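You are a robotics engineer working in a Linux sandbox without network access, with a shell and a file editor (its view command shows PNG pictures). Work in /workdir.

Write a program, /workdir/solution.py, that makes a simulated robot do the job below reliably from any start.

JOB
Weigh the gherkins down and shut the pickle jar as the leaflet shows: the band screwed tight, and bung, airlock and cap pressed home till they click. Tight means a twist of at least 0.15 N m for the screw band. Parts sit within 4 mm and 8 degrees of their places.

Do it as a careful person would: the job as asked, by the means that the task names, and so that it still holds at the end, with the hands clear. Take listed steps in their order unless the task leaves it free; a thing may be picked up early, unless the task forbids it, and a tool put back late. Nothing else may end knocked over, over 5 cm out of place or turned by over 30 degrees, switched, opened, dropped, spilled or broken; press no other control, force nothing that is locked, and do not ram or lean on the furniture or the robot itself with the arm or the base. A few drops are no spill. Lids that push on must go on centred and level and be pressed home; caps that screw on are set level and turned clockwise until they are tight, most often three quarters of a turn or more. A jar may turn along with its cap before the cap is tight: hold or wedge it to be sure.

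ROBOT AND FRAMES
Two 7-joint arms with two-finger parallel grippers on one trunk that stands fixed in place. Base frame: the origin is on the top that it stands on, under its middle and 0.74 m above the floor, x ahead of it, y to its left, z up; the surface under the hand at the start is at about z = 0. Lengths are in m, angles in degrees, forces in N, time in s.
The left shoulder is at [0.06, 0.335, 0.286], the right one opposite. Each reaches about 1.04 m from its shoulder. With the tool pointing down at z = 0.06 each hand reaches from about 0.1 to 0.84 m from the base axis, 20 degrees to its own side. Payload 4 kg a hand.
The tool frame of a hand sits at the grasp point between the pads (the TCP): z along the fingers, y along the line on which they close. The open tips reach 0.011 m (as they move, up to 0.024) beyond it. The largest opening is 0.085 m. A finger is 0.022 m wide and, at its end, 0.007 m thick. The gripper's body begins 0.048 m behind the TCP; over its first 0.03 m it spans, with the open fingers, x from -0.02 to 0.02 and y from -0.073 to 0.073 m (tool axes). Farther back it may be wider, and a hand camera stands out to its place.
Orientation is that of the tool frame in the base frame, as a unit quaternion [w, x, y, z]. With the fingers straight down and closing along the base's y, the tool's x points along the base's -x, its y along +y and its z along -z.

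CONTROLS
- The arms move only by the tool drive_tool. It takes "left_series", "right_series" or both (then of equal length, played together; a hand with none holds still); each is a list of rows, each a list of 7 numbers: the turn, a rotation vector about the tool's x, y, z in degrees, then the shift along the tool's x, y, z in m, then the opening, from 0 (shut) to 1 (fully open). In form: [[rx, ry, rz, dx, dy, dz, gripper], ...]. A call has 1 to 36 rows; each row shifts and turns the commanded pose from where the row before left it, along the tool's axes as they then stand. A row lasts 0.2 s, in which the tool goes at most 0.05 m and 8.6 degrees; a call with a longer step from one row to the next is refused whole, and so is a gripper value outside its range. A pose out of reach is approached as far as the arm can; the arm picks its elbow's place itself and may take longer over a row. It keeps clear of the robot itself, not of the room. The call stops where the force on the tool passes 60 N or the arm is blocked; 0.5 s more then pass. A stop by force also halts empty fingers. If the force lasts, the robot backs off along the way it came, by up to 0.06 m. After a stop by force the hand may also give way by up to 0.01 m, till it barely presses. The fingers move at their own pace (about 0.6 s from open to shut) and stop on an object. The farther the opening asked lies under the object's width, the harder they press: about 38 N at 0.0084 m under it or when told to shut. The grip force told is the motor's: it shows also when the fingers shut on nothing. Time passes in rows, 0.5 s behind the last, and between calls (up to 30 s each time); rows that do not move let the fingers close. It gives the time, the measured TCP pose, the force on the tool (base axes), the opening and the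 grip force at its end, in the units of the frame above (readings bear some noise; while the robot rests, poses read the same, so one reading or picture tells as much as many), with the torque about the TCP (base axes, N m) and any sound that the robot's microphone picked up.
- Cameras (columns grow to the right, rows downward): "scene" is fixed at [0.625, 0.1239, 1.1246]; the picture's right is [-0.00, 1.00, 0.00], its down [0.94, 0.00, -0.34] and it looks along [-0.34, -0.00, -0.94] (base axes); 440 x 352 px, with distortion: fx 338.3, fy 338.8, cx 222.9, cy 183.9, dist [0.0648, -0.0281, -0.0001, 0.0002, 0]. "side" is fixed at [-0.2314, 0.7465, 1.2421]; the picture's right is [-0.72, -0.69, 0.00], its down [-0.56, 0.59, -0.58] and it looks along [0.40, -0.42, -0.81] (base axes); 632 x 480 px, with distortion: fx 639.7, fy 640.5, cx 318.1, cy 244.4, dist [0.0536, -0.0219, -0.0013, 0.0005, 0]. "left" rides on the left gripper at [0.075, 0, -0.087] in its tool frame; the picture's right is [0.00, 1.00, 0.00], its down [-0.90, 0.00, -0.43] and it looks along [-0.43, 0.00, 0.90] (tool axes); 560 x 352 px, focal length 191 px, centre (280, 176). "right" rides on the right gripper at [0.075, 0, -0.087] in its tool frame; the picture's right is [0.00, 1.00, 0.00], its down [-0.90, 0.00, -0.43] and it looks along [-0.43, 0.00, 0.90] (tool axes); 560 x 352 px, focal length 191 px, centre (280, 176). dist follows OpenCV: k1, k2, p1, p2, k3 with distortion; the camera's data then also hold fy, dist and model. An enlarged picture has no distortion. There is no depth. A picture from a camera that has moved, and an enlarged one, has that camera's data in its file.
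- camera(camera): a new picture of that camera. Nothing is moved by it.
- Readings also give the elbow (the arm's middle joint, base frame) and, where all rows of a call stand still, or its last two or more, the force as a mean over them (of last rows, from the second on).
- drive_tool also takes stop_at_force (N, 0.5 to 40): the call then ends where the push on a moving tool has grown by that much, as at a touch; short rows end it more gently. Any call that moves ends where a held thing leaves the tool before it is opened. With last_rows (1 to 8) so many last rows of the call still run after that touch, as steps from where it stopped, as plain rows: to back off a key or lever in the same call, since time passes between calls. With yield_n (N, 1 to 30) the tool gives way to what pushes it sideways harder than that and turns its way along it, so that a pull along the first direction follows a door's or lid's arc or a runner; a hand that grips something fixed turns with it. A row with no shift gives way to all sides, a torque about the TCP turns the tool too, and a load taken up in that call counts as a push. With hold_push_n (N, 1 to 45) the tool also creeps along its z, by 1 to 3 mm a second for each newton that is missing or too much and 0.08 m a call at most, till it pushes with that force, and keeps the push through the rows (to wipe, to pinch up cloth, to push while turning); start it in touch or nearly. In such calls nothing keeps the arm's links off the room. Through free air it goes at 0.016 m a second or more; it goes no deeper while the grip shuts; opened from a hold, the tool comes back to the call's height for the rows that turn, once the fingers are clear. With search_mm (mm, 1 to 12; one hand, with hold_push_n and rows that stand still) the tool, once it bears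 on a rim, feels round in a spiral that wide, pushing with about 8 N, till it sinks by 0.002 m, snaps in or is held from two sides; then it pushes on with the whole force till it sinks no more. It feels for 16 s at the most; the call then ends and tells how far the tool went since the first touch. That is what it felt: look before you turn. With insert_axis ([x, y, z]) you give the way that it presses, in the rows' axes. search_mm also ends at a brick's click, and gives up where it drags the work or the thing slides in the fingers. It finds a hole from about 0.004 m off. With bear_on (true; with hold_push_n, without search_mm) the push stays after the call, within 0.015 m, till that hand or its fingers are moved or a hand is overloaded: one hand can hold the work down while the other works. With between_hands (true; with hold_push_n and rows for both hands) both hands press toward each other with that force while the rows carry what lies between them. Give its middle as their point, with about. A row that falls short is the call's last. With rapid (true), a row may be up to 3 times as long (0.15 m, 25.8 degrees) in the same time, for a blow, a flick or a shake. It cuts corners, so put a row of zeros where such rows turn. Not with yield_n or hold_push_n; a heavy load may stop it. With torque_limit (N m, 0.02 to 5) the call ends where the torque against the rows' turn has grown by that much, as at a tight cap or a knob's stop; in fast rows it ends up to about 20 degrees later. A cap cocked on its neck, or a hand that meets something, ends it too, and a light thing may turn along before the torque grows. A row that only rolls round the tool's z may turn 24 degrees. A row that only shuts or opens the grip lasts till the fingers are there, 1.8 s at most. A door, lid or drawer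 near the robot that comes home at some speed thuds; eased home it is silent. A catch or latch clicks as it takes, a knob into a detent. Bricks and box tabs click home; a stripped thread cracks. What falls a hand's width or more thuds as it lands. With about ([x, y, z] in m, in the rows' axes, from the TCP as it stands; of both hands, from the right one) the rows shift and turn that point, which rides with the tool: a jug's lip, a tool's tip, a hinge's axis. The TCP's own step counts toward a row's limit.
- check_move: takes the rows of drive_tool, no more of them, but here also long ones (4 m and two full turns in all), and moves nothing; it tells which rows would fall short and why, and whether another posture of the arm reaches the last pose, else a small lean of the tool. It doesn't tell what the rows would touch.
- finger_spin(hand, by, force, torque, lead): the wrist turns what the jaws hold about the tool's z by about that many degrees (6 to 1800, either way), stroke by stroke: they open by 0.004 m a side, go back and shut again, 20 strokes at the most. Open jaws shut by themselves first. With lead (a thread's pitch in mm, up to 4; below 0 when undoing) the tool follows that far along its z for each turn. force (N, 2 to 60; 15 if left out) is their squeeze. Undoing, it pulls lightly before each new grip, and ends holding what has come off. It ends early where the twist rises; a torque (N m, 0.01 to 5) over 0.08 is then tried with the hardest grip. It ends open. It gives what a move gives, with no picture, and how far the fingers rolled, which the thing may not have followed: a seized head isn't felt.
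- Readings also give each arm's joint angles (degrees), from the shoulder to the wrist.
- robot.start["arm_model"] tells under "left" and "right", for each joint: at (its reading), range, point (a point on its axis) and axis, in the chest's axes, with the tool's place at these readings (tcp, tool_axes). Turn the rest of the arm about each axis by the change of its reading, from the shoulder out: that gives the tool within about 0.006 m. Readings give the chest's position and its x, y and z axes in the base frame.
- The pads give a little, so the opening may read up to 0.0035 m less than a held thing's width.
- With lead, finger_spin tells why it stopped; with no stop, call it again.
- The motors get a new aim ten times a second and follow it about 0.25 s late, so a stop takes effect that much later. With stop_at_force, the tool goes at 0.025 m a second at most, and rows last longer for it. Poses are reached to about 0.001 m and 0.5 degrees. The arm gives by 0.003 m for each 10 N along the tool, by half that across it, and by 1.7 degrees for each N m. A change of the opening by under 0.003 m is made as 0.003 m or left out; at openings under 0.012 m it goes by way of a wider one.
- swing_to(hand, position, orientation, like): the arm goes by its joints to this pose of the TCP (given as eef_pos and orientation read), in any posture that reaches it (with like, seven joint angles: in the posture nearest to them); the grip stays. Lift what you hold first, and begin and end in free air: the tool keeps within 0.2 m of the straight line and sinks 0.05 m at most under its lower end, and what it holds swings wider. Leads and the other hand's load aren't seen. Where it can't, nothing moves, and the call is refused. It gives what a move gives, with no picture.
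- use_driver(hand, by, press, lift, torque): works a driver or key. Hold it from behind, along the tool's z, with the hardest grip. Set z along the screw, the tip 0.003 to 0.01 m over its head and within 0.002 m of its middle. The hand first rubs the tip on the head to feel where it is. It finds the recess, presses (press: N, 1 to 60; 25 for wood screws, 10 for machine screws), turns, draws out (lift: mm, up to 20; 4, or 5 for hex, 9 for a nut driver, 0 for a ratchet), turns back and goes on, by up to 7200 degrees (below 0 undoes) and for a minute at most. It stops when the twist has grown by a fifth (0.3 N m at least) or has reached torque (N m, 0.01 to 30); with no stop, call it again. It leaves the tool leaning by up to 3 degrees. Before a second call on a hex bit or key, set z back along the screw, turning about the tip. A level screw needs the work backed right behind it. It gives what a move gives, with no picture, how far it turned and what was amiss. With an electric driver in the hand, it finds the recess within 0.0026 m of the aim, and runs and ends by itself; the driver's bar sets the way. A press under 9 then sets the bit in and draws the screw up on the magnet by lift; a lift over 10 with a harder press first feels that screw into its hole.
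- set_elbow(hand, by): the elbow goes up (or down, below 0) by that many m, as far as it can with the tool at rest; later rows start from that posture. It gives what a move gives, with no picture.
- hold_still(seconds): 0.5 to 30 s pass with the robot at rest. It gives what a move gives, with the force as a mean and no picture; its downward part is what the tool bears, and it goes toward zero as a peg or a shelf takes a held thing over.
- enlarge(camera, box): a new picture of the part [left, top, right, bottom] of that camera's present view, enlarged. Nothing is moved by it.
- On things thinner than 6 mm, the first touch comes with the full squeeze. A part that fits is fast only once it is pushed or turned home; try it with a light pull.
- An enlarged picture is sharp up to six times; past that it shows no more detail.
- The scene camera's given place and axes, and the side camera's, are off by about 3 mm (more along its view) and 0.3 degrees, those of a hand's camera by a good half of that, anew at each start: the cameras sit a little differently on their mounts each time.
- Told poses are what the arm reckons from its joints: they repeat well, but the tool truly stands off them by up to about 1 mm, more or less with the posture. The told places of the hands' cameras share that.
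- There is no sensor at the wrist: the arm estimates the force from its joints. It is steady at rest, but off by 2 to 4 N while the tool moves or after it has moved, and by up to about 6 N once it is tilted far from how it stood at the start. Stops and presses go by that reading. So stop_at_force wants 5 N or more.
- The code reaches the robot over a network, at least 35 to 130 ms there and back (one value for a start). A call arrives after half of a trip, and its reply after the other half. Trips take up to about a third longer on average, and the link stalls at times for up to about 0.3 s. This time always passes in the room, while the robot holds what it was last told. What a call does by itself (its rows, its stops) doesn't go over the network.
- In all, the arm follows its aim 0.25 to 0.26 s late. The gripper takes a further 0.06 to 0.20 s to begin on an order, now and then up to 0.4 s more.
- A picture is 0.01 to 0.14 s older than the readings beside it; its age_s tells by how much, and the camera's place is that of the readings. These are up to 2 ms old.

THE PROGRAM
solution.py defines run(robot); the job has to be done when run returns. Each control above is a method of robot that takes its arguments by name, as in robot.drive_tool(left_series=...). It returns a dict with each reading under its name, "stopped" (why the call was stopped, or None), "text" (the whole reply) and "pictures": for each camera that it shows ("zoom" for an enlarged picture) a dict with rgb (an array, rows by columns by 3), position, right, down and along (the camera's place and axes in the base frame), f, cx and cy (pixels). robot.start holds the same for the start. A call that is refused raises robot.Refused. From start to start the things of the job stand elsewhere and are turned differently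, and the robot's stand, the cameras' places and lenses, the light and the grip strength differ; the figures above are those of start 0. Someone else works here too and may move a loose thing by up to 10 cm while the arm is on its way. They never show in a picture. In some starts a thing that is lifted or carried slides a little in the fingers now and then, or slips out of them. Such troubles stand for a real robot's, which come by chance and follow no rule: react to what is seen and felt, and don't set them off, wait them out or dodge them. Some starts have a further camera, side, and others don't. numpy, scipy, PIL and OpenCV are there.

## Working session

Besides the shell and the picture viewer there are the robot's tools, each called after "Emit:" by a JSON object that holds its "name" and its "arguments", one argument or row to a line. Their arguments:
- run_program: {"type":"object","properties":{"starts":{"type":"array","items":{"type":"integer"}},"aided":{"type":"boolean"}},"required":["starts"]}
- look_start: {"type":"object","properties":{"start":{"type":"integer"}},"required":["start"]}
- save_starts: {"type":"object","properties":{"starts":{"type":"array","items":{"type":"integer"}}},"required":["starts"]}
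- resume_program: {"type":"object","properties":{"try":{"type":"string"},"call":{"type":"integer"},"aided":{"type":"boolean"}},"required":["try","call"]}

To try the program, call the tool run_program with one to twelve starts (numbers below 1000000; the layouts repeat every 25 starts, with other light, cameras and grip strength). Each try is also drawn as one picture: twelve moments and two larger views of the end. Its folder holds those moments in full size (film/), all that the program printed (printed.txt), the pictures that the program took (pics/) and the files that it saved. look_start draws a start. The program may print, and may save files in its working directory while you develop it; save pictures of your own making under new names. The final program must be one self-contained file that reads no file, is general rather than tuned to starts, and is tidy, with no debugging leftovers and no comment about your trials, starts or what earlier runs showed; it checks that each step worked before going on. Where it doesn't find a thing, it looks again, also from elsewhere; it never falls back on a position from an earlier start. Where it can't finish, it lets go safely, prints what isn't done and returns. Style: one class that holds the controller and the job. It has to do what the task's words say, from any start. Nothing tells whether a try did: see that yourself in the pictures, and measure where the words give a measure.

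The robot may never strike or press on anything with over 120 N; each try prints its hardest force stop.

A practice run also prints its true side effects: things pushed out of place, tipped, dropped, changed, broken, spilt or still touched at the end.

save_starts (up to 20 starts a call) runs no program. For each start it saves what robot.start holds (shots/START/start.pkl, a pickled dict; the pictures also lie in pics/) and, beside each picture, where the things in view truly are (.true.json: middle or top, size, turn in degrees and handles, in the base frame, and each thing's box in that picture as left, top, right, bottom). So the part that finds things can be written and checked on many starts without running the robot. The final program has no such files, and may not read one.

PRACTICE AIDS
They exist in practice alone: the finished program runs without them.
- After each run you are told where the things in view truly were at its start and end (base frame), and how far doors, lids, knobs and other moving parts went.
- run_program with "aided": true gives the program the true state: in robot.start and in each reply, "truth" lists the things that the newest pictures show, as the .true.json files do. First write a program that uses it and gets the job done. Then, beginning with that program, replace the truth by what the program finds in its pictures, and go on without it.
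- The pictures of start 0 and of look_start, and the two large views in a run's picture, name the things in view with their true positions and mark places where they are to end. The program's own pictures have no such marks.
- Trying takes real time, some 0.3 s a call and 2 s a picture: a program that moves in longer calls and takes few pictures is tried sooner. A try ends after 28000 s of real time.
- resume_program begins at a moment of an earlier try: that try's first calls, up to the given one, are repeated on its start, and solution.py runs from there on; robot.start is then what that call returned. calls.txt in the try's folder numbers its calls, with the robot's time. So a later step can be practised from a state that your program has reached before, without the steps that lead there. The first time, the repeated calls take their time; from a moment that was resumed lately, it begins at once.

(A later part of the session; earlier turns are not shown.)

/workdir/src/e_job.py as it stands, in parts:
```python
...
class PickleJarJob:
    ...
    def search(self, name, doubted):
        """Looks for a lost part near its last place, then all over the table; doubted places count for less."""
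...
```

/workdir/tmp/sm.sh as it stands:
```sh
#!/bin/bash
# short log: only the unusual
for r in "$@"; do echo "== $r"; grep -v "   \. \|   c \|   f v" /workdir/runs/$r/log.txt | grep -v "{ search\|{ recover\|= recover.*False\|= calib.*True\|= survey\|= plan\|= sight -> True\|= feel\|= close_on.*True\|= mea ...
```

Emit:
{"name": "run_program", "arguments": {
  "starts": [62,63,64,65,66,67,68,69,75,82,84,77],
  "aided": true
}}

```text
start 62: the program ran to its end; ended at 810 s after 539 calls; force stops 0; side effects: none; picture: runs/056_start62/film.png
truly, at the start (base frame, m): pressing grid middle [0.155, -0.009, 0.018], turned 80.0 degrees; marble weight middle [0.467, 0.194, 0.016], turned 115.0 degrees; marble weight middle [0.599, 0.272, 0.016], turned 32.0 degrees; rubber seal middle [0.245, -0.385, 0.009], turned 171.0 degrees; jar lid middle [0.49, -0.272, 0.013], turned -95.0 degrees; airlock float middle [0.496, -0.047, 0.022], turned -92.0 degrees; screw band middle [0.567, -0.438, 0.023], turned 11.0 degrees; rubber bung middle [0.338, 0.174, 0.011], turned -104.0 degrees; airlock cup middle [0.513, -0.105, 0.018], turned 78.0 degrees; airlock cap middle [0.529, 0.103, 0.012], turned -146.0 degrees; airlock holder middle [0.43, 0.07, 0.01], turned -90.0 degrees; leaflet middle [0.674, -0.098, 0.133], turned -90.0 degrees; pickle jar middle [0.34, -0.1, 0.088], turned -90.0 degrees; seal holder middle [0.284, -0.314, 0.006], turned -36.0 degrees
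truly, at the end (base frame, m): pressing grid middle [0.341, -0.096, 0.144], turned 49.0 degrees; marble weight middle [0.341, -0.068, 0.146], turned 91.0 degrees; marble weight middle [0.341, -0.123, 0.146], turned -89.0 degrees; rubber seal middle [0.34, -0.099, 0.174], turned -163.0 degrees; jar lid middle [0.339, -0.098, 0.18], turned -65.0 degrees; airlock float middle [0.339, -0.098, 0.235], turned -77.0 degrees; screw band middle [0.34, -0.098, 0.181], turned 36.0 degrees; rubber bung middle [0.339, -0.098, 0.191], turned -157.0 degrees; airlock cup middle [0.339, -0.098, 0.217], turned 167.0 degrees; airlock cap middle [0.339, -0.098, 0.251], turned -161.0 degrees
The gherkins are weighed down and the jar is shut.

start 63: the program ran to its end; ended at 379 s after 256 calls; force stops 0; side effects: none; picture: runs/056_start63/film.png
truly, at the start (base frame, m): pressing grid middle [0.228, 0.242, 0.018], turned -106.0 degrees; marble weight middle [0.384, 0.468, 0.016], turned 175.0 degrees; marble weight middle [0.202, 0.392, 0.016], turned -68.0 degrees; rubber seal middle [0.148, -0.16, 0.009], turned 117.0 degrees; jar lid middle [0.41, -0.11, 0.013], turned -88.0 degrees; airlock float middle [0.192, 0.508, 0.022], turned -5.0 degrees; screw band middle [0.323, -0.355, 0.023], turned -174.0 degrees; rubber bung middle [0.133, 0.215, 0.011], turned 126.0 degrees; airlock cup middle [0.435, 0.048, 0.018], turned 97.0 degrees; airlock cap middle [0.141, 0.125, 0.012], turned -52.0 degrees; leaflet middle [0.606, 0.138, 0.133], turned -95.0 degrees; airlock holder middle [0.38, 0.22, 0.01], turned -90.0 degrees; pickle jar middle [0.29, 0.05, 0.088], turned -90.0 degrees; seal holder middle [0.205, -0.144, 0.006], turned -43.0 degrees
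truly, at the end (base frame, m): pressing grid middle [0.29, 0.05, 0.144], turned -121.0 degrees; marble weight middle [0.402, 0.298, 0.023], turned 82.0 degrees; marble weight middle [0.202, 0.392, 0.016], turned -68.0 degrees; rubber seal middle [0.148, -0.16, 0.009], turned 117.0 degrees; jar lid middle [0.41, -0.11, 0.013], turned -88.0 degrees; airlock float middle [0.192, 0.508, 0.022], turned -5.0 degrees; screw band middle [0.323, -0.355, 0.023], turned -174.0 degrees; rubber bung middle [0.133, 0.215, 0.011], turned 126.0 degrees; airlock cup middle [0.435, 0.048, 0.018], turned 97.0 degrees; airlock cap middle [0.141, 0.125, 0.012], turned -52.0 degrees
Stopped: the weight 1 was not found within reach
Not done: weight 1, weight 2, seal, lid, band, bung, cup, float, cap

start 64: the program ran to its end; ended at 781 s after 525 calls; force stops 0; side effects: none; picture: runs/056_start64/film.png
truly, at the start (base frame, m): pressing grid middle [0.152, 0.177, 0.018], turned 117.0 degrees; marble weight middle [0.622, 0.338, 0.016], turned 88.0 degrees; marble weight middle [0.498, 0.096, 0.016], turned -29.0 degrees; rubber seal middle [0.209, -0.191, 0.009], turned -105.0 degrees; jar lid middle [0.473, -0.137, 0.013], turned -91.0 degrees; airlock float middle [0.485, -0.038, 0.022], turned 68.0 degrees; screw band middle [0.595, -0.316, 0.023], turned 156.0 degrees; rubber bung middle [0.267, 0.253, 0.011], turned 47.0 degrees; airlock cup middle [0.178, 0.367, 0.018], turned -112.0 degrees; airlock cap middle [0.49, 0.429, 0.012], turned 165.0 degrees; pickle jar middle [0.34, 0.05, 0.088], turned -90.0 degrees; seal holder middle [0.279, -0.133, 0.006], turned -40.0 degrees; leaflet middle [0.675, 0.04, 0.133], turned -92.0 degrees; airlock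 holder middle [0.43, 0.22, 0.01], turned -90.0 degrees
truly, at the end (base frame, m): pressing grid middle [0.34, 0.056, 0.144], turned 81.0 degrees; marble weight middle [0.343, 0.085, 0.146], turned 83.0 degrees; marble weight middle [0.336, 0.027, 0.146], turned -97.0 degrees; rubber seal middle [0.338, 0.055, 0.174], turned -127.0 degrees; jar lid middle [0.338, 0.054, 0.18], turned -68.0 degrees; airlock float middle [0.339, 0.053, 0.235], turned 78.0 degrees; screw band middle [0.338, 0.056, 0.181], turned -134.0 degrees; rubber bung middle [0.338, 0.054, 0.191], turned 23.0 degrees; airlock cup middle [0.338, 0.054, 0.217], turned 60.0 degrees; airlock cap middle [0.338, 0.054, 0.251], turned 105.0 degrees
The gherkins are weighed down and the jar is shut.

start 65: the program ran to its end; ended at 931 s after 590 calls; force stops 0; side effects: none; picture: runs/056_start65/film.png
truly, at the start (base frame, m): pressing grid middle [0.295, 0.17, 0.018], turned -174.0 degrees; marble weight middle [0.473, 0.325, 0.016], turned 134.0 degrees; marble weight middle [0.157, 0.19, 0.016], turned 88.0 degrees; rubber seal middle [0.1, -0.127, 0.009], turned -3.0 degrees; jar lid middle [0.505, 0.001, 0.013], turned 110.0 degrees; airlock float middle [0.367, 0.431, 0.022], turned 167.0 degrees; screw band middle [0.405, -0.409, 0.023], turned -68.0 degrees; rubber bung middle [0.38, 0.132, 0.011], turned 1.0 degrees; airlock cup middle [0.516, 0.16, 0.018], turned 156.0 degrees; airlock cap middle [0.229, 0.269, 0.012], turned 160.0 degrees; pickle jar middle [0.34, 0.0, 0.088], turned -90.0 degrees; airlock holder middle [0.43, 0.17, 0.01], turned -90.0 degrees; leaflet middle [0.711, 0.029, 0.133], turned -90.0 degrees; seal holder middle [0.154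, -0.123, 0.006], turned -80.0 degrees
truly, at the end (base frame, m): pressing grid middle [0.342, 0.003, 0.144], turned 151.0 degrees; marble weight middle [0.344, 0.031, 0.146], turned 84.0 degrees; marble weight middle [0.339, -0.026, 0.146], turned -96.0 degrees; rubber seal middle [0.34, 0.005, 0.174], turned 6.0 degrees; jar lid middle [0.34, 0.005, 0.18], turned 104.0 degrees; airlock float middle [0.342, 0.005, 0.235], turned 103.0 degrees; screw band middle [0.34, 0.004, 0.181], turned -16.0 degrees; rubber bung middle [0.34, 0.005, 0.191], turned -71.0 degrees; airlock cup middle [0.34, 0.005, 0.217], turned -166.0 degrees; airlock cap middle [0.34, 0.005, 0.251], turned 129.0 degrees
The gherkins are weighed down and the jar is shut.

start 66: the program ran to its end; ended at 1198 s after 770 calls; force stops 0; side effects: none; picture: runs/056_start66/film.png
truly, at the start (base frame, m): pressing grid middle [0.133, 0.087, 0.018], turned 76.0 degrees; marble weight middle [0.475, 0.222, 0.016], turned 116.0 degrees; marble weight middle [0.454, 0.073, 0.016], turned -175.0 degrees; rubber seal middle [0.234, -0.311, 0.01], turned -66.0 degrees; jar lid middle [0.455, -0.266, 0.013], turned -107.0 degrees; airlock float middle [0.45, -0.01, 0.022], turned 5.0 degrees; screw band middle [0.412, -0.523, 0.023], turned -124.0 degrees; rubber bung middle [0.28, 0.336, 0.011], turned 30.0 degrees; airlock cup middle [0.277, 0.128, 0.018], turned -168.0 degrees; airlock cap middle [0.098, 0.222, 0.012], turned -131.0 degrees; leaflet middle [0.664, -0.05, 0.133], turned -90.0 degrees; pickle jar middle [0.29, -0.1, 0.088], turned -90.0 degrees; airlock holder middle [0.38, 0.07, 0.01], turned -90.0 degrees; seal holder middle [0.241, -0.276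, 0.006], turned -11.0 degrees
truly, at the end (base frame, m): pressing grid middle [0.296, -0.09, 0.144], turned 41.0 degrees; marble weight middle [0.296, -0.062, 0.146], turned 86.0 degrees; marble weight middle [0.293, -0.117, 0.146], turned -94.0 degrees; rubber seal middle [0.295, -0.091, 0.174], turned -90.0 degrees; jar lid middle [0.295, -0.091, 0.18], turned -76.0 degrees; airlock float middle [0.294, -0.091, 0.235], turned 5.0 degrees; screw band middle [0.294, -0.092, 0.181], turned -147.0 degrees; rubber bung middle [0.295, -0.091, 0.191], turned 109.0 degrees; airlock cup middle [0.295, -0.091, 0.217], turned 177.0 degrees; airlock cap middle [0.295, -0.091, 0.251], turned -30.0 degrees
The gherkins are weighed down and the jar is shut.

start 67: the program ran to its end; ended at 727 s after 501 calls; force stops 0; side effects: none; picture: runs/056_start67/film.png
truly, at the start (base frame, m): pressing grid middle [0.215, 0.253, 0.018], turned -18.0 degrees; marble weight middle [0.458, 0.485, 0.016], turned -6.0 degrees; marble weight middle [0.543, 0.297, 0.016], turned 154.0 degrees; rubber seal middle [0.264, -0.307, 0.002], turned 17.0 degrees; jar lid middle [0.493, -0.166, 0.013], turned -70.0 degrees; airlock float middle [0.471, 0.008, 0.022], turned 46.0 degrees; screw band middle [0.502, -0.373, 0.023], turned 178.0 degrees; rubber bung middle [0.211, 0.384, 0.011], turned -67.0 degrees; airlock cup middle [0.527, 0.171, 0.018], turned -10.0 degrees; airlock cap middle [0.348, 0.264, 0.012], turned -32.0 degrees; airlock holder middle [0.43, 0.17, 0.01], turned -90.0 degrees; pickle jar middle [0.34, 0.0, 0.088], turned -90.0 degrees; seal holder middle [0.285, -0.17, 0.006], turned -45.0 degrees; leaflet middle [0.715, -0.017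, 0.133], turned -91.0 degrees
truly, at the end (base frame, m): pressing grid middle [0.34, 0.001, 0.144], turned -49.0 degrees; marble weight middle [0.34, -0.028, 0.146], turned -91.0 degrees; marble weight middle [0.34, 0.029, 0.146], turned 89.0 degrees; rubber seal middle [0.341, 0.001, 0.174], turned 32.0 degrees; jar lid middle [0.341, 0.001, 0.18], turned -40.0 degrees; airlock float middle [0.341, 0.001, 0.235], turned 32.0 degrees; screw band middle [0.34, 0.0, 0.181], turned 171.0 degrees; rubber bung middle [0.341, 0.0, 0.192], turned -40.0 degrees; airlock cup middle [0.341, 0.0, 0.217], turned 58.0 degrees; airlock cap middle [0.341, 0.0, 0.251], turned -61.0 degrees
The gherkins are weighed down and the jar is shut.

start 68: the program ran to its end; ended at 829 s after 555 calls; force stops 0; side effects: none; picture: runs/056_start68/film.png
truly, at the start (base frame, m): pressing grid middle [0.172, 0.111, 0.018], turned 130.0 degrees; marble weight middle [0.55, 0.327, 0.016], turned -103.0 degrees; marble weight middle [0.226, 0.409, 0.016], turned -13.0 degrees; rubber seal middle [0.228, -0.285, 0.002], turned 64.0 degrees; jar lid middle [0.512, -0.085, 0.013], turned 113.0 degrees; airlock float middle [0.304, 0.188, 0.022], turned -164.0 degrees; screw band middle [0.468, -0.425, 0.023], turned 95.0 degrees; rubber bung middle [0.137, 0.262, 0.011], turned 178.0 degrees; airlock cup middle [0.408, 0.293, 0.018], turned -61.0 degrees; airlock cap middle [0.407, 0.474, 0.012], turned -21.0 degrees; pickle jar middle [0.34, 0.0, 0.088], turned -90.0 degrees; airlock holder middle [0.43, 0.17, 0.01], turned -90.0 degrees; seal holder middle [0.285, -0.17, 0.006], turned -45.0 degrees; leaflet middle [0.71, 0.015, 0.133], turned -89.0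 degrees
truly, at the end (base frame, m): pressing grid middle [0.342, 0.006, 0.144], turned 93.0 degrees; marble weight middle [0.345, 0.033, 0.146], turned 83.0 degrees; marble weight middle [0.337, -0.021, 0.146], turned -97.0 degrees; rubber seal middle [0.342, 0.007, 0.174], turned 57.0 degrees; jar lid middle [0.341, 0.006, 0.18], turned 121.0 degrees; airlock float middle [0.34, 0.007, 0.235], turned -150.0 degrees; screw band middle [0.341, 0.007, 0.181], turned -152.0 degrees; rubber bung middle [0.341, 0.006, 0.192], turned -143.0 degrees; airlock cup middle [0.341, 0.006, 0.217], turned -137.0 degrees; airlock cap middle [0.341, 0.006, 0.251], turned -80.0 degrees
The gherkins are weighed down and the jar is shut.

start 69: the program ran to its end; ended at 876 s after 547 calls; force stops 0; side effects: none; picture: runs/056_start69/film.png
truly, at the start (base frame, m): pressing grid middle [0.283, 0.308, 0.018], turned -175.0 degrees; marble weight middle [0.432, 0.147, 0.016], turned 94.0 degrees; marble weight middle [0.309, 0.425, 0.016], turned 79.0 degrees; rubber seal middle [0.22, -0.204, 0.002], turned -96.0 degrees; jar lid middle [0.417, -0.067, 0.013], turned -91.0 degrees; airlock float middle [0.478, 0.096, 0.022], turned -144.0 degrees; screw band middle [0.454, -0.296, 0.023], turned 29.0 degrees; rubber bung middle [0.272, 0.224, 0.011], turned -7.0 degrees; airlock cup middle [0.193, 0.459, 0.018], turned 112.0 degrees; airlock cap middle [0.222, 0.556, 0.012], turned 23.0 degrees; pickle jar middle [0.29, 0.1, 0.088], turned -90.0 degrees; leaflet middle [0.635, 0.04, 0.133], turned -95.0 degrees; seal holder middle [0.235, -0.07, 0.006], turned -45.0 degrees; airlock holder middle [0.38, 0.27, 0.01], turned -90.0 degrees
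truly, at the end (base frame, m): pressing grid middle [0.291, 0.098, 0.144], turned 154.0 degrees; marble weight middle [0.288, 0.071, 0.146], turned -94.0 degrees; marble weight middle [0.292, 0.127, 0.146], turned 85.0 degrees; rubber seal middle [0.291, 0.1, 0.174], turned -100.0 degrees; jar lid middle [0.29, 0.1, 0.18], turned -65.0 degrees; airlock float middle [0.29, 0.1, 0.235], turned -150.0 degrees; screw band middle [0.29, 0.1, 0.181], turned -74.0 degrees; rubber bung middle [0.29, 0.1, 0.191], turned -63.0 degrees; airlock cup middle [0.29, 0.1, 0.217], turned 54.0 degrees; airlock cap middle [0.289, 0.1, 0.252], turned 59.0 degrees
The gherkins are weighed down and the jar is shut.

start 75: the program ran to its end; ended at 780 s after 519 calls; force stops 0; side effects: none; picture: runs/056_start75/film.png
truly, at the start (base frame, m): pressing grid middle [0.203, 0.29, 0.018], turned 108.0 degrees; marble weight middle [0.522, 0.323, 0.016], turned -157.0 degrees; marble weight middle [0.287, 0.504, 0.016], turned 6.0 degrees; rubber seal middle [0.162, -0.144, 0.002], turned 178.0 degrees; jar lid middle [0.479, -0.124, 0.013], turned 178.0 degrees; airlock float middle [0.194, 0.18, 0.022], turned 2.0 degrees; screw band middle [0.359, -0.322, 0.023], turned -98.0 degrees; rubber bung middle [0.485, 0.158, 0.011], turned -22.0 degrees; airlock cup middle [0.392, 0.485, 0.018], turned -101.0 degrees; airlock cap middle [0.184, 0.085, 0.012], turned -88.0 degrees; pickle jar middle [0.34, 0.1, 0.088], turned -90.0 degrees; leaflet middle [0.68, -0.001, 0.133], turned -94.0 degrees; airlock holder middle [0.43, 0.27, 0.01], turned -90.0 degrees; seal holder middle [0.285, -0.07, 0.006], turned -45.0 degrees
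truly, at the end (base frame, m): pressing grid middle [0.34, 0.1, 0.144], turned 107.0 degrees; marble weight middle [0.34, 0.128, 0.146], turned 89.0 degrees; marble weight middle [0.339, 0.072, 0.146], turned -92.0 degrees; jar lid middle [0.339, 0.101, 0.18], turned -154.0 degrees; airlock float middle [0.338, 0.101, 0.235], turned -15.0 degrees; screw band middle [0.34, 0.1, 0.181], turned 48.0 degrees; rubber bung middle [0.339, 0.101, 0.191], turned -69.0 degrees; airlock cup middle [0.339, 0.101, 0.217], turned -157.0 degrees; airlock cap middle [0.339, 0.101, 0.251], turned -103.0 degrees
The gherkins are weighed down and the jar is shut.

start 82: the program ran to its end; ended at 800 s after 533 calls; force stops 0; side effects: none; picture: runs/056_start82/film.png
truly, at the start (base frame, m): pressing grid middle [0.151, 0.161, 0.018], turned -142.0 degrees; marble weight middle [0.351, 0.368, 0.016], turned 173.0 degrees; marble weight middle [0.598, 0.342, 0.016], turned 130.0 degrees; rubber seal middle [0.298, -0.217, 0.002], turned 56.0 degrees; jar lid middle [0.495, -0.013, 0.013], turned -96.0 degrees; airlock float middle [0.164, 0.338, 0.022], turned 15.0 degrees; screw band middle [0.503, -0.323, 0.023], turned -78.0 degrees; rubber bung middle [0.461, 0.09, 0.011], turned 73.0 degrees; airlock cup middle [0.493, 0.159, 0.018], turned -72.0 degrees; airlock cap middle [0.436, 0.399, 0.012], turned -45.0 degrees; airlock holder middle [0.43, 0.27, 0.01], turned -90.0 degrees; pickle jar middle [0.34, 0.1, 0.088], turned -90.0 degrees; seal holder middle [0.285, -0.07, 0.006], turned -45.0 degrees
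truly, at the end (base frame, m): pressing grid middle [0.343, 0.109, 0.144], turned 180.0 degrees; marble weight middle [0.347, 0.138, 0.146], turned 81.0 degrees; marble weight middle [0.338, 0.082, 0.146], turned -99.0 degrees; rubber seal middle [0.342, 0.11, 0.174], turned 18.0 degrees; jar lid middle [0.342, 0.11, 0.18], turned -105.0 degrees; airlock float middle [0.342, 0.11, 0.235], turned 60.0 degrees; screw band middle [0.342, 0.109, 0.181], turned 41.0 degrees; rubber bung middle [0.342, 0.11, 0.191], turned -23.0 degrees; airlock cup middle [0.342, 0.11, 0.217], turned 172.0 degrees; airlock cap middle [0.342, 0.11, 0.251], turned -105.0 degrees
The gherkins are weighed down and the jar is shut.

start 84: the program ran to its end; ended at 865 s after 556 calls; force stops 0; side effects: none; picture: runs/056_start84/film.png
truly, at the start (base frame, m): pressing grid middle [0.296, -0.185, 0.018], turned -120.0 degrees; marble weight middle [0.144, 0.087, 0.016], turned -8.0 degrees; marble weight middle [0.289, 0.206, 0.016], turned 110.0 degrees; rubber seal middle [0.729, -0.158, 0.002], turned 126.0 degrees; jar lid middle [0.661, 0.166, 0.013], turned 2.0 degrees; airlock float middle [0.063, 0.107, 0.022], turned 85.0 degrees; screw band middle [0.841, 0.243, 0.023], turned -72.0 degrees; rubber bung middle [0.426, 0.195, 0.011], turned -65.0 degrees; airlock cup middle [0.16, 0.309, 0.018], turned -93.0 degrees; airlock cap middle [0.081, -0.08, 0.012], turned -116.0 degrees; leaflet middle [0.494, 0.381, 0.133], turned 3.0 degrees; pickle jar middle [0.5, 0.04, 0.088], turned 0.0 degrees; seal holder middle [0.67, -0.015, 0.006], turned 45.0 degrees; airlock holder middle [0.33, 0.13, 0.01], turned 0.0 degrees
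truly, at the end (base frame, m): pressing grid middle [0.503, 0.042, 0.144], turned -107.0 degrees; marble weight middle [0.475, 0.044, 0.146], turned -180.0 degrees; marble weight middle [0.53, 0.043, 0.146], turned 0.0 degrees; rubber seal middle [0.502, 0.042, 0.174], turned -176.0 degrees; jar lid middle [0.502, 0.041, 0.18], turned -14.0 degrees; airlock float middle [0.503, 0.041, 0.235], turned 37.0 degrees; screw band middle [0.502, 0.042, 0.181], turned -132.0 degrees; rubber bung middle [0.502, 0.041, 0.191], turned -111.0 degrees; airlock cup middle [0.502, 0.041, 0.217], turned -91.0 degrees; airlock cap middle [0.502, 0.041, 0.251], turned -73.0 degrees
The gherkins are weighed down and the jar is shut.

start 77: the program ran to its end; ended at 761 s after 500 calls; force stops 0; side effects: none; picture: runs/056_start77/film.png
truly, at the start (base frame, m): pressing grid middle [0.227, 0.095, 0.018], turned 90.0 degrees; marble weight middle [0.302, 0.393, 0.016], turned -105.0 degrees; marble weight middle [0.362, 0.254, 0.016], turned 168.0 degrees; rubber seal middle [0.214, -0.279, 0.009], turned 77.0 degrees; jar lid middle [0.455, -0.195, 0.013], turned -90.0 degrees; airlock float middle [0.172, 0.271, 0.022], turned -111.0 degrees; screw band middle [0.582, -0.351, 0.023], turned -170.0 degrees; rubber bung middle [0.235, 0.212, 0.011], turned 69.0 degrees; airlock cup middle [0.475, 0.027, 0.018], turned 50.0 degrees; airlock cap middle [0.355, 0.149, 0.012], turned -34.0 degrees; pickle jar middle [0.34, -0.05, 0.088], turned -90.0 degrees; seal holder middle [0.283, -0.237, 0.006], turned -69.0 degrees; airlock holder middle [0.43, 0.12, 0.01], turned -90.0 degrees; leaflet middle [0.658, 0.052, 0.133], turned -92.0 degrees
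truly, at the end (base frame, m): pressing grid middle [0.34, -0.047, 0.144], turned 72.0 degrees; marble weight middle [0.338, -0.075, 0.146], turned -94.0 degrees; marble weight middle [0.342, -0.019, 0.146], turned 87.0 degrees; rubber seal middle [0.34, -0.047, 0.174], turned 45.0 degrees; jar lid middle [0.34, -0.047, 0.18], turned -63.0 degrees; airlock float middle [0.339, -0.047, 0.235], turned -66.0 degrees; screw band middle [0.34, -0.047, 0.181], turned -145.0 degrees; rubber bung middle [0.34, -0.047, 0.191], turned 33.0 degrees; airlock cup middle [0.34, -0.047, 0.217], turned 91.0 degrees; airlock cap middle [0.34, -0.047, 0.252], turned -64.0 degrees
The gherkins are weighed down and the jar is shut.
```

```bash
cd /workdir && tmp/sm.sh 056_start{62,63,64,65,66,67,68,69,75,82,84,77} | cut -c1-200; python tmp/kn.py runs/056_*
```

```text
== 056_start62
43:grid 74:weight1 108:weight2 140:seal 
 154    SLIP swing_to the seal slipped out of the hand ['(227.4,335.0,516.8 y-36 t160.1)', '(259.2,-441.1,57.6 y16 t172.2)']
 160    = search seal -> None (246.0,-372.0,0.0 y0 t0.0)
194:lid 229:band (120.1,False) (230.2,False) (21.09,True) 370:bung 424:cup 465:float 501:cap 
 539  END ['grid', 'weight 1', 'weight 2', 'seal', 'lid', 'band', 'bung', 'cup', 'float', 'cap'] t 810.4 cpu 51.407573197999994
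== 056_start63
43:grid 76:weight1 
  90    SLIP swing_to the weight 1 slipped out of the hand ['(414.8,288.4,190.6 y-49 t175.2)', '(227.5,-334.9,516.8 y2 t160.0)']
  95    = search weight 1 -> None (402.3,277.3,0.0 y71 t0.0)
  99    = measure left weight 1 -> False (402.3,277.3,0.0 y71 t0.0)T(402,298,23 f-5 y82 t45) T(202,392,16 f0 y-68 t0)
 137    = search weight 1 -> None (385.6,264.3,0.0 y125 t0.0)
 194    = search weight 1 -> None (402.3,277.3,0.0 y71 t0.0)
 199    = measure left weight 1 -> False (402.3,277.3,0.0 y71 t0.0)T(402,298,23 f-5 y82 t45) T(202,392,16 f0 y-68 t0)
 256  END ['grid'] t 378.9 cpu 61.754977756
== 056_start64
43:grid 77:weight1 110:weight2 144:seal 177:lid 211:band (120.3,False) (230.4,False) (25.75,True) 353:bung 
 363       >> drive_tool ['stopped in row 1 (left hand): the held thing left the tool; the commanded pose is now the measured one']
 380      >> drive_tool ['the left tool went since the first touch: [0.0016, -0.0003, -0.005]', 'stopped in row 8 (left hand): it sank and bears again, or is held from tw
393:cup 
 406   = pick cup -> False 
 406   { put_aside
 413   = put_aside -> None 
450:float 485:cap 
 525  END ['grid', 'weight 1', 'weight 2', 'seal', 'lid', 'band', 'bung', 'cup', 'float', 'cap'] t 781.1 cpu 54.646869603
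== 056_start65
43:grid 77:weight1 
  91    SLIP swing_to the weight 1 slipped out of the hand ['(480.8,283.3,104.2 y-52 t179.0)', '(226.9,-335.1,516.7 y-53 t160.0)']
  96    = search weight 1 -> None (490.5,286.6,0.0 y134 t0.0)
129:weight2 190:seal 222:lid 257:band (120.1,False) (169.5,False) (86.2,True) 399:bung 
 409       >> drive_tool ['stopped in row 1 (left hand): the held thing left the tool; the commanded pose is now the measured one']
 410       >> drive_tool ['stopped in row 1 (left hand): the held thing left the tool; the commanded pose is now the measured one']
 411    SLIP drive_tool the bung slipped out of the hand ['(380.8,132.1,62.9 y15 t175.0)', '(227.6,-335.0,516.9 y-71 t160.3)']
 418    = search bung -> None (380.0,132.0,0.0 y0 t0.0)
 446      >> drive_tool ['the left tool went since the first touch: [0.0019, -0.0019, -0.0049]', 'stopped in row 8 (left hand): it sank and bears again, or is held from t
459:cup 
 470    SLIP drive_tool the cup slipped out of the hand ['(521.2,166.8,61.0 y-130 t150.8)', '(227.6,-335.0,516.9 y-71 t160.1)']
 476    = search cup -> None (465.5,134.7,15.1 y30 t84.2)
516:float 549:cap 
 590  END ['grid', 'weight 1', 'weight 2', 'seal', 'lid', 'band', 'bung', 'cup', 'float', 'cap'] t 930.8 cpu 60.131393105
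== 056_start66
43:grid 76:weight1 108:weight2 142:seal 176:lid 209:band (119.6,False) (220.9,False) (36.54,True) 351:bung 
 379      >> drive_tool ['the left tool went since the first touch: [-0.0003, -0.0015, -0.0013]']
 397      >> drive_tool ['the left tool went since the first touch: [-0.0015, 0.0013, -0.0019]', 'stopped in row 8 (left hand): it sank and bears again, or is held from t
 415      >> drive_tool ['the left tool went since the first touch: [-0.0021, 0.0006, -0.0012]', 'stopped in row 8 (left hand): it sank and bears again, or is held from t
 430      >> drive_tool ['the left tool went since the first touch: [-0.0015, 0.0035, -0.0045]', 'stopped in row 8 (left hand): it sank and bears again, or is held from t
 446      >> drive_tool ['the left tool went since the first touch: [0.0006, -0.002, -0.0045]', 'stopped in row 8 (left hand): it sank and bears again, or is held from tw
 450   = lower bung -> False 
 450   { put_aside
 457   = put_aside -> None 
 469    = close_on right -> False 
 473    = measure right bung -> False (503.3,-92.1,-0.2 y60 t0.1)T(447,-123,11 f-11 y100 t63)
 478    = search bung -> None (458.1,-120.3,13.9 y-160 t90.0)
 505      >> drive_tool ['the right tool went since the first touch: [0.0003, -0.0027, -0.0061]', 'stopped in row 8 (right hand): it sank and bears again, or is held from
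 523      >> drive_tool ['the right tool went since the first touch: [0.0012, -0.0018, -0.0053]', 'stopped in row 8 (right hand): it sank and bears again, or is held from
 541      >> drive_tool ['the right tool went since the first touch: [0.0007, -0.0026, -0.0057]', 'stopped in row 8 (right hand): it sank and bears again, or is held from
 559      >> drive_tool ['the right tool went since the first touch: [0.0027, -0.0055, -0.0063]', 'stopped in row 8 (right hand): it sank and bears again, or is held from
 577      >> drive_tool ['the right tool went since the first touch: [0.0021, -0.003, -0.0066]', 'stopped in row 8 (right hand): it sank and bears again, or is held from 
 581   = lower bung -> False 
 581   { put_aside
 588   = put_aside -> None 
 615      >> drive_tool ['the right tool went since the first touch: [-0.0014, 0.002, -0.0046]', 'stopped in row 8 (right hand): it sank and bears again, or is held from 
628:cup 
 642    SLIP swing_to the cup slipped out of the hand ['(227.4,334.8,516.7 y77 t159.8)', '(254.2,96.3,121.7 y-176 t161.5)']
 648    = search cup -> None (462.0,398.6,15.1 y-90 t84.2)
694:float 730:cap 
 770  END ['grid', 'weight 1', 'weight 2', 'seal', 'lid', 'band', 'bung', 'cup', 'float', 'cap'] t 1197.9 cpu 85.031828361
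== 056_start67
43:grid 76:weight1 110:weight2 142:seal 176:lid 208:band (119.8,False) (170.5,False) (80.93,True) 348:bung 
 376      >> drive_tool ['the left tool went since the first touch: [-0.0007, -0.0008, -0.0086]', 'stopped in row 8 (left hand): it sank and bears again, or is held from 
390:cup 
 429      >> drive_tool ['stopped in row 3 (left hand): the held thing left the tool; the commanded pose is now the measured one']
429:float 464:cap 
 501  END ['grid', 'weight 1', 'weight 2', 'seal', 'lid', 'band', 'bung', 'cup', 'float', 'cap'] t 726.6 cpu 45.670561436
== 056_start68
43:grid 74:weight1 
  92    = search weight 1 -> None (551.2,358.0,0.0 y-93 t0.0)
124:weight2 
 136   = pick weight 2 -> False 
 136   { put_aside
 144   = put_aside -> None 
179:seal 214:lid 249:band (120.4,False) (220.3,False) (36.36,True) 390:bung 444:cup 484:float 518:cap 
 555  END ['grid', 'weight 1', 'weight 2', 'seal', 'lid', 'band', 'bung', 'cup', 'float', 'cap'] t 828.6 cpu 56.152245390000004
== 056_start69
43:grid 78:weight1 111:weight2 144:seal 177:lid 212:band 
 224    = close_on right -> False 
(120.5,False) (230.3,False) (25.24,True) 373:bung 
 402      >> drive_tool ['the left tool went since the first touch: [-0.0002, -0.0002, -0.0089]', 'stopped in row 8 (left hand): it sank and bears again, or is held from 
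430:cup 472:float 504:cap 
 534      >> drive_tool ['the left tool went since the first touch: [-0.0023, -0.0005, -0.0001]']
 547  END ['grid', 'weight 1', 'weight 2', 'seal', 'lid', 'band', 'bung', 'cup', 'float', 'cap'] t 875.5 cpu 54.339682798
== 056_start75
43:grid 78:weight1 112:weight2 143:seal 174:lid 208:band (120.5,False) (220.5,False) (30.44,True) 348:bung 401:cup 443:float 478:cap 
 519  END ['grid', 'weight 1', 'weight 2', 'seal', 'lid', 'band', 'bung', 'cup', 'float', 'cap'] t 779.8 cpu 50.689638412
== 056_start82
43:grid 77:weight1 109:weight2 140:seal 171:lid 206:band (120.4,False) (219,False) (40.61,True) 348:bung 418:cup 
 459      >> drive_tool ['stopped in row 2 (left hand): the held thing left the tool; the commanded pose is now the measured one']
460:float 493:cap 
 533  END ['grid', 'weight 1', 'weight 2', 'seal', 'lid', 'band', 'bung', 'cup', 'float', 'cap'] t 800.1 cpu 49.853670579
== 056_start84
43:grid 77:weight1 110:weight2 144:seal 
 176   = sits seal -> False 
 188    = close_on left -> False 
 193   = recover seal -> True 
193:lid 226:band (120.6,False) (230.6,False) (20.95,True) 367:bung 421:cup 
 434   = pick cup -> False 
 434   { put_aside
 440   = put_aside -> None 
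483:float 517:cap 
 556  END ['grid', 'weight 1', 'weight 2', 'seal', 'lid', 'band', 'bung', 'cup', 'float', 'cap'] t 864.6 cpu 55.388230711999995
== 056_start77
43:grid 77:weight1 108:weight2 139:seal 169:lid 204:band (120.4,False) (220.3,False) (30.65,True) 344:bung 
 373      >> drive_tool ['the right tool went since the first touch: [-0.0006, 0.0021, -0.0042]', 'stopped in row 8 (right hand): it sank and bears again, or is held from
386:cup 425:float 461:cap 
 500  END ['grid', 'weight 1', 'weight 2', 'seal', 'lid', 'band', 'bung', 'cup', 'float', 'cap'] t 760.9 cpu 48.044717518Traceback (most recent call last):
  File "/workdir/tmp/kn.py", line 5, in <module>
    log=open(f'/workdir/runs/{r}/log.txt').read()
        ~~~~^^^^^^^^^^^^^^^^^^^^^^^^^^^^^^
FileNotFoundError: [Errno 2] No such file or directory: '/workdir/runs/runs/056_start62/log.txt'
```

View /workdir/runs/056_start63/film.png

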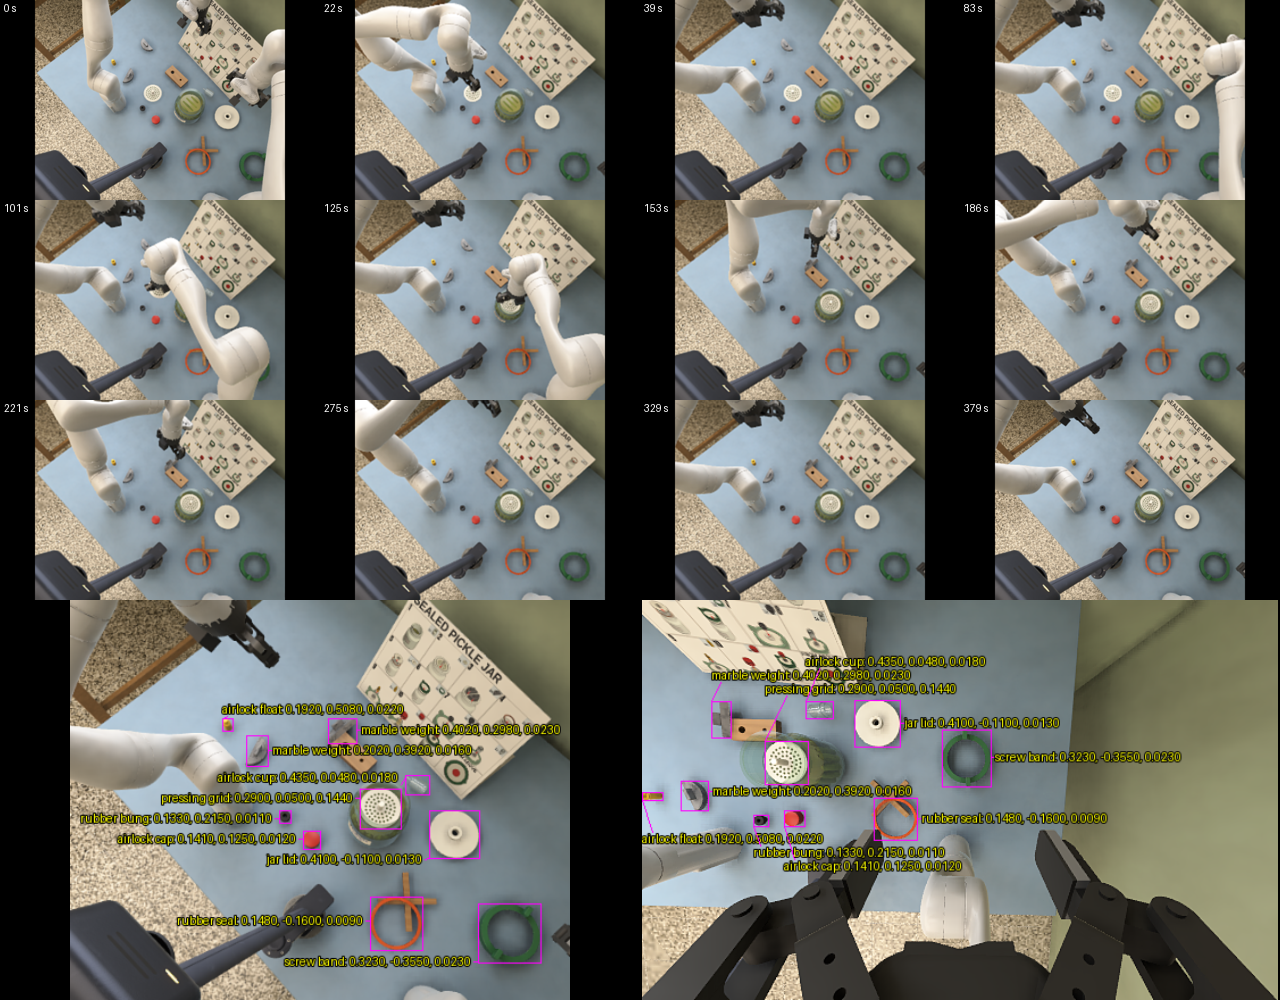

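```bash
cd /workdir && python tmp/kn.py $(cd runs; ls -d 056_*) | tail -20; cat > tmp/sl.py <<'E'
import glob,re,os
rows=[]
nruns=0
for d in sorted(glob.glob('/workdir/runs/0[2-5]*')):
    f=d+'/log.txt'
    if not os.path.exists(f): continue
    L=open(f).read().split('\n')
    if not any('= survey' in l for l in L): continue
    nruns+=1
    for i,l in enumerate(L):
        if 'SLIP' in l:
            name=re.search(r'the (\w+)',l).group(1)
            nxt=[m for m in L[i:i+400] if re.search(r'= (measure|inspect) ',m)]
            print(os.path.basename(d),l.split('SLIP')[0].strip(),name,re.findall(r'\(([-\d.,]+) y',l), '|', nxt[0].split('->')[1][:110] if nxt else None)
print(nruns)
E
python tmp/sl.py
```

```text
056_start62
056_start63
   rack@89-94(weight) d[-1, -2, 0] y1
056_start64
056_start65
056_start66
   jar@425-434(bung) d[0, -1, 0] y4
   rack@641-647(cup) d[2, 0, 0] y-2
056_start67
056_start68
056_start69
056_start75
056_start77
056_start82
056_start84
042_start12 128 weight ['376.0,-53.5,266.4', '227.9,-334.9,516.9'] |  False (469.1,-39.4,0.0 y-164 t0.0)T(341,-72,146 f130 y93 t0) T(448,-42,12 f-12 y-160 t132)
042_start5 73 weight ['351.8,383.2,87.7', '227.7,-335.2,516.5'] |  True (365.4,392.5,0.0 y-177 t0.2)T(494,386,16 f0 y-6 t0) T(339,391,16 f0 y-177 t0)
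042_start5 88 weight ['342.4,390.6,81.2', '227.6,-335.0,516.5'] |  True (377.5,395.1,0.1 y-175 t0.2)T(494,386,16 f0 y-6 t0) T(351,394,16 f0 y-175 t0)
042_start5 153 weight ['516.0,246.9,173.4', '226.8,-335.7,516.4'] |  True (500.4,137.5,-0.0 y-152 t0.1)T(477,125,16 f0 y-152 t0) T(291,-23,146 f130 y90 t0)
042_start8 366 bung ['227.4,334.5,516.6', '247.5,-190.7,166.4'] |  True (231.2,-192.2,5.6 y127 t61.3)T(225,-185,11 f-11 y84 t63)
042_start9 201 seal ['227.8,335.1,517.0', '528.7,-8.5,200.3'] |  (499.8,39.9,172.4 y105 t0.3) T(500,41,174 f172 y-128 t0)
043_start31 158 seal ['227.8,335.1,517.2', '726.4,-129.6,97.2'] |  True (761.3,-101.2,6.7 y0 t5.9)T(761,-103,8 f-1 y150 t6)
043_start31 247 band ['701.5,90.3,204.4', '227.8,-335.4,517.2'] |  True (692.3,99.9,0.1 y174 t0.1)T(693,100,23 f0 y174 t0)
043_start35 237 band ['227.7,335.2,516.8', '519.0,-369.2,84.8'] |  True (459.9,-369.2,0.5 y-0 t0.1)T(461,-370,23 f0 y-1 t0)
043_start37 150 seal ['227.6,334.9,516.5', '258.7,-441.6,47.1'] |  True (252.2,-381.0,6.9 y-0 t6.1)T(253,-381,9 f0 y162 t6)
043_start5 178 seal ['227.3,335.4,516.8', '256.4,-36.7,227.9'] |  True (393.8,-159.6,13.9 y0 t12.6)T(394,-159,15 f-5 y-135 t167)
043_start5 242 seal ['227.7,334.8,517.0', '450.0,-175.0,72.3'] |  True (417.7,-136.4,14.2 y-0 t12.6)T(418,-136,15 f-5 y-162 t167)
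044_start33 155 seal ['196.1,-149.3,137.0', '227.3,-335.0,516.7'] |  True (214.1,-244.4,7.9 y-0 t6.2)T(214,-246,9 f-2 y-93 t6)
044_start33 186 seal ['304.7,-96.9,289.7', '227.8,-335.1,516.7'] |  True (407.1,-184.4,0.6 y-0 t0.1)T(408,-184,2 f0 y-6 t180)
044_start39 176 seal ['231.0,-92.2,192.0', '227.3,-334.4,517.4'] |  True (249.2,-143.1,9.6 y-0 t8.5)T(249,-144,11 f-3 y-101 t9)
044_start39 231 lid ['227.9,335.1,516.5', '474.4,-135.7,68.8'] |  True (471.8,-131.9,0.5 y-0 t0.1)T(472,-132,13 f0 y-89 t0)
044_start42 153 seal ['227.9,334.8,516.2', '294.1,-354.7,55.8'] |  True (261.9,-309.8,0.7 y0 t0.1)T(262,-309,2 f0 y19 t0)
044_start52 442 float ['227.7,334.4,516.4', '271.6,132.2,231.6'] |  True (268.3,138.7,-0.0 y-0 t0.0)T(269,139,22 f0 y-94 t0)
049_start18 179 seal ['220.7,-214.4,95.3', '227.5,-335.3,517.0'] |  True (234.0,-258.8,6.8 y-0 t5.8)T(234,-259,9 f-2 y58 t6)
049_start51 478 cap ['312.9,247.4,95.8', '228.2,-335.4,516.6'] |  True (312.8,261.7,-0.1 y-0 t0.1)T(312,262,12 f0 y-1 t0)
049_start56 361 bung ['330.4,235.7,67.9', '227.6,-335.2,516.9'] |  True (335.1,234.2,6.0 y-17 t61.1)T(345,231,11 f-11 y84 t63)
049_start58 222 lid ['227.3,335.2,516.6', '491.4,-90.0,186.2'] |  True (494.3,-90.1,0.3 y-0 t0.1)T(495,-91,13 f0 y178 t0)
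056_start62 154 seal ['227.4,335.0,516.8', '259.2,-441.1,57.6'] |  True (248.4,-373.6,6.9 y-0 t6.0)T(249,-374,9 f-1 y168 t6)
056_start63 90 weight ['414.8,288.4,190.6', '227.5,-334.9,516.8'] |  False (402.3,277.3,0.0 y71 t0.0)T(402,298,23 f-5 y82 t45) T(202,392,16 f0 y-68 t0)
056_start65 91 weight ['480.8,283.3,104.2', '226.9,-335.1,516.7'] |  True (492.9,286.8,-0.5 y129 t0.1)T(476,307,16 f0 y129 t0) T(157,190,16 f0 y88 t0)
056_start65 411 bung ['380.8,132.1,62.9', '227.6,-335.0,516.9'] |  True (380.9,131.9,-0.1 y0 t0.0)T(381,132,11 f0 y-8 t0)
056_start65 470 cup ['521.2,166.8,61.0', '227.6,-335.0,516.9'] |  True (463.8,134.5,15.5 y25 t84.3)T(491,147,18 f-10 y133 t85)
056_start66 642 cup ['227.4,334.8,516.7', '254.2,96.3,121.7'] |  True (466.0,309.6,15.1 y107 t84.2)T(457,338,18 f-12 y-151 t84)
73
```

```bash
cd /workdir && cat tmp/lg.sh; tmp/lg.sh 056_start66 351 460 | cut -c1-190
```

```text
#!/bin/bash
# lg.sh run from to [all]
if [ -n "$4" ]; then awk -v a=$2 -v b=$3 '$1>=a && $1<=b' /workdir/runs/$1/log.txt | cut -c1-190
else awk -v a=$2 -v b=$3 '$1>=a && $1<=b' /workdir/runs/$1/log.txt | grep -v "   \. \|   c \|   f v" | cut -c1-190; fi
 351   = inspect right band -> (293.8,-92.1,158.3 y28 t0.5) T(294,-92,181 f158 y-152 t0)
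 351  = tighten -> None 
 351  { fit_part bung
 351   { pick bung
 351    = plan bung -> (14.77,left,407) 
 356    = measure left bung -> True (279.1,335.1,0.0 y-0 t0.0)T(280,336,11 f0 y30 t0)
 356    = plan bung -> (13.89,left,407) 
 360     = feel left -> 0.0004958 
 361    = close_on left -> True 
 364    = measure_hold -> None bung(279.8,334.2,30.4 y0 t0.7)T(280,335,41 f30 y24 t1)
 364   = pick bung -> True 
 364   { lower bung
 367    = sight -> True (293.0,-91.7,0.0 y-0 t0.0)T(294,-92,88 f0 y-97 t0)
 371    = measure_hold -> None bung(294.3,-90.4,218.2 y0 t0.3)T(295,-91,229 f218 y24 t0)
 378    = feel left -> 0.01543 (294.2,-91.3,191.4 y-0 t0.3)
 379      >> drive_tool ['the left tool went since the first touch: [-0.0003, -0.0015, -0.0013]']
 383    = measure_hold -> None bung(294.7,-90.1,217.0 y0 t0.3)T(295,-90,227 f216 y23 t0)
 386    = sight -> True (293.0,-91.6,0.0 y0 t0.0)T(294,-92,88 f0 y-97 t0)
 390    = measure_hold -> None bung(295.0,-90.3,217.9 y0 t0.1)T(295,-91,228 f217 y23 t1)
 396    = feel left -> 0.01559 (294.2,-91.1,191.6 y-0 t0.2)
 397      >> drive_tool ['the left tool went since the first touch: [-0.0015, 0.0013, -0.0019]', 'stopped in row 8 (left hand): it sank and bears again, or is held from two sides; the comman
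 401    = measure_hold -> None bung(294.7,-90.2,218.2 y0 t0.5)T(295,-91,229 f217 y23 t1)
 404    = sight -> True (292.8,-91.6,0.0 y0 t0.0)T(294,-92,88 f0 y-97 t0)
 407    = measure_hold -> None bung(295.5,-90.6,218.2 y-0 t0.2)T(296,-91,229 f217 y23 t1)
 414    = feel left -> 0.01593 (294.5,-91.1,191.9 y-0 t0.4)
 415      >> drive_tool ['the left tool went since the first touch: [-0.0021, 0.0006, -0.0012]', 'stopped in row 8 (left hand): it sank and bears again, or is held from two sides; the comman
 419    = measure_hold -> None bung(294.7,-90.1,217.9 y-0 t0.7)T(295,-90,228 f217 y23 t0)
 422    = sight -> True (293.3,-91.2,0.0 y0 t0.0)T(294,-91,88 f0 y-97 t0)
 425    = measure_hold -> None bung(294.3,-89.0,217.8 y0 t0.2)T(295,-89,228 f217 y23 t0)
 429    = feel left -> 0.01622 (294.7,-89.7,192.2 y0 t0.3)
 430      >> drive_tool ['the left tool went since the first touch: [-0.0015, 0.0035, -0.0045]', 'stopped in row 8 (left hand): it sank and bears again, or is held from two sides; the comman
 434    = measure_hold -> None bung(294.8,-88.7,218.6 y0 t0.6)T(295,-89,229 f217 y23 t1)
 437    = sight -> True (293.2,-91.6,0.0 y4 t0.0)T(294,-92,88 f0 y-93 t0)
 441    = measure_hold -> None bung(294.5,-91.6,218.0 y-0 t0.1)T(294,-92,228 f217 y23 t1)
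 445    = feel left -> 0.01582 (294.7,-91.8,191.8 y-0 t0.1)
 446      >> drive_tool ['the left tool went since the first touch: [0.0006, -0.002, -0.0045]', 'stopped in row 8 (left hand): it sank and bears again, or is held from two sides; the command
 450    = measure_hold -> None bung(293.5,-91.1,218.0 y0 t0.2)T(294,-91,228 f217 y23 t1)
 450   = lower bung -> False 
 450   { put_aside
 450    = plan bung -> (8.41,left,411) 
 450    = plan bung -> (3.868,right,774) 
 450    = plan bung -> (8.41,left,279) 
 450    = plan bung -> (5.676,left,544) 
 450    = plan bung -> (5.682,left,544) 
 450    = plan bung -> (4.838,right,49) 
 450    = plan bung -> (5.682,left,148) 
 450    = plan bung -> (8.826,right,709) 
 450    = plan bung -> (5.013,right,49) 
 450    = plan bung -> (4.096,right,115) 
 450    = plan bung -> (2.696,right,709) 
 450    = plan bung -> (6.259,right,49) 
 450    = plan bung -> (2.696,right,775) 
 450    = plan bung -> (7.707,right,643) 
 450    = plan bung -> (6.475,left,280) 
 450    = plan bung -> (4.136,right,544) 
 450    = plan bung -> (1.24,right,346) 
 450    = plan bung -> (11.3,left,475) 
 450    = plan bung -> (1.24,right,742) 
 450    = plan bung -> (4.838,right,511) 
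 454    = feel left -> 0.002699 (503.0,-91.7,0.7 y60 t0.2)
 457   = put_aside -> None 
 457   { pick bung
 457    = plan bung -> (1.24,right,346) 
```

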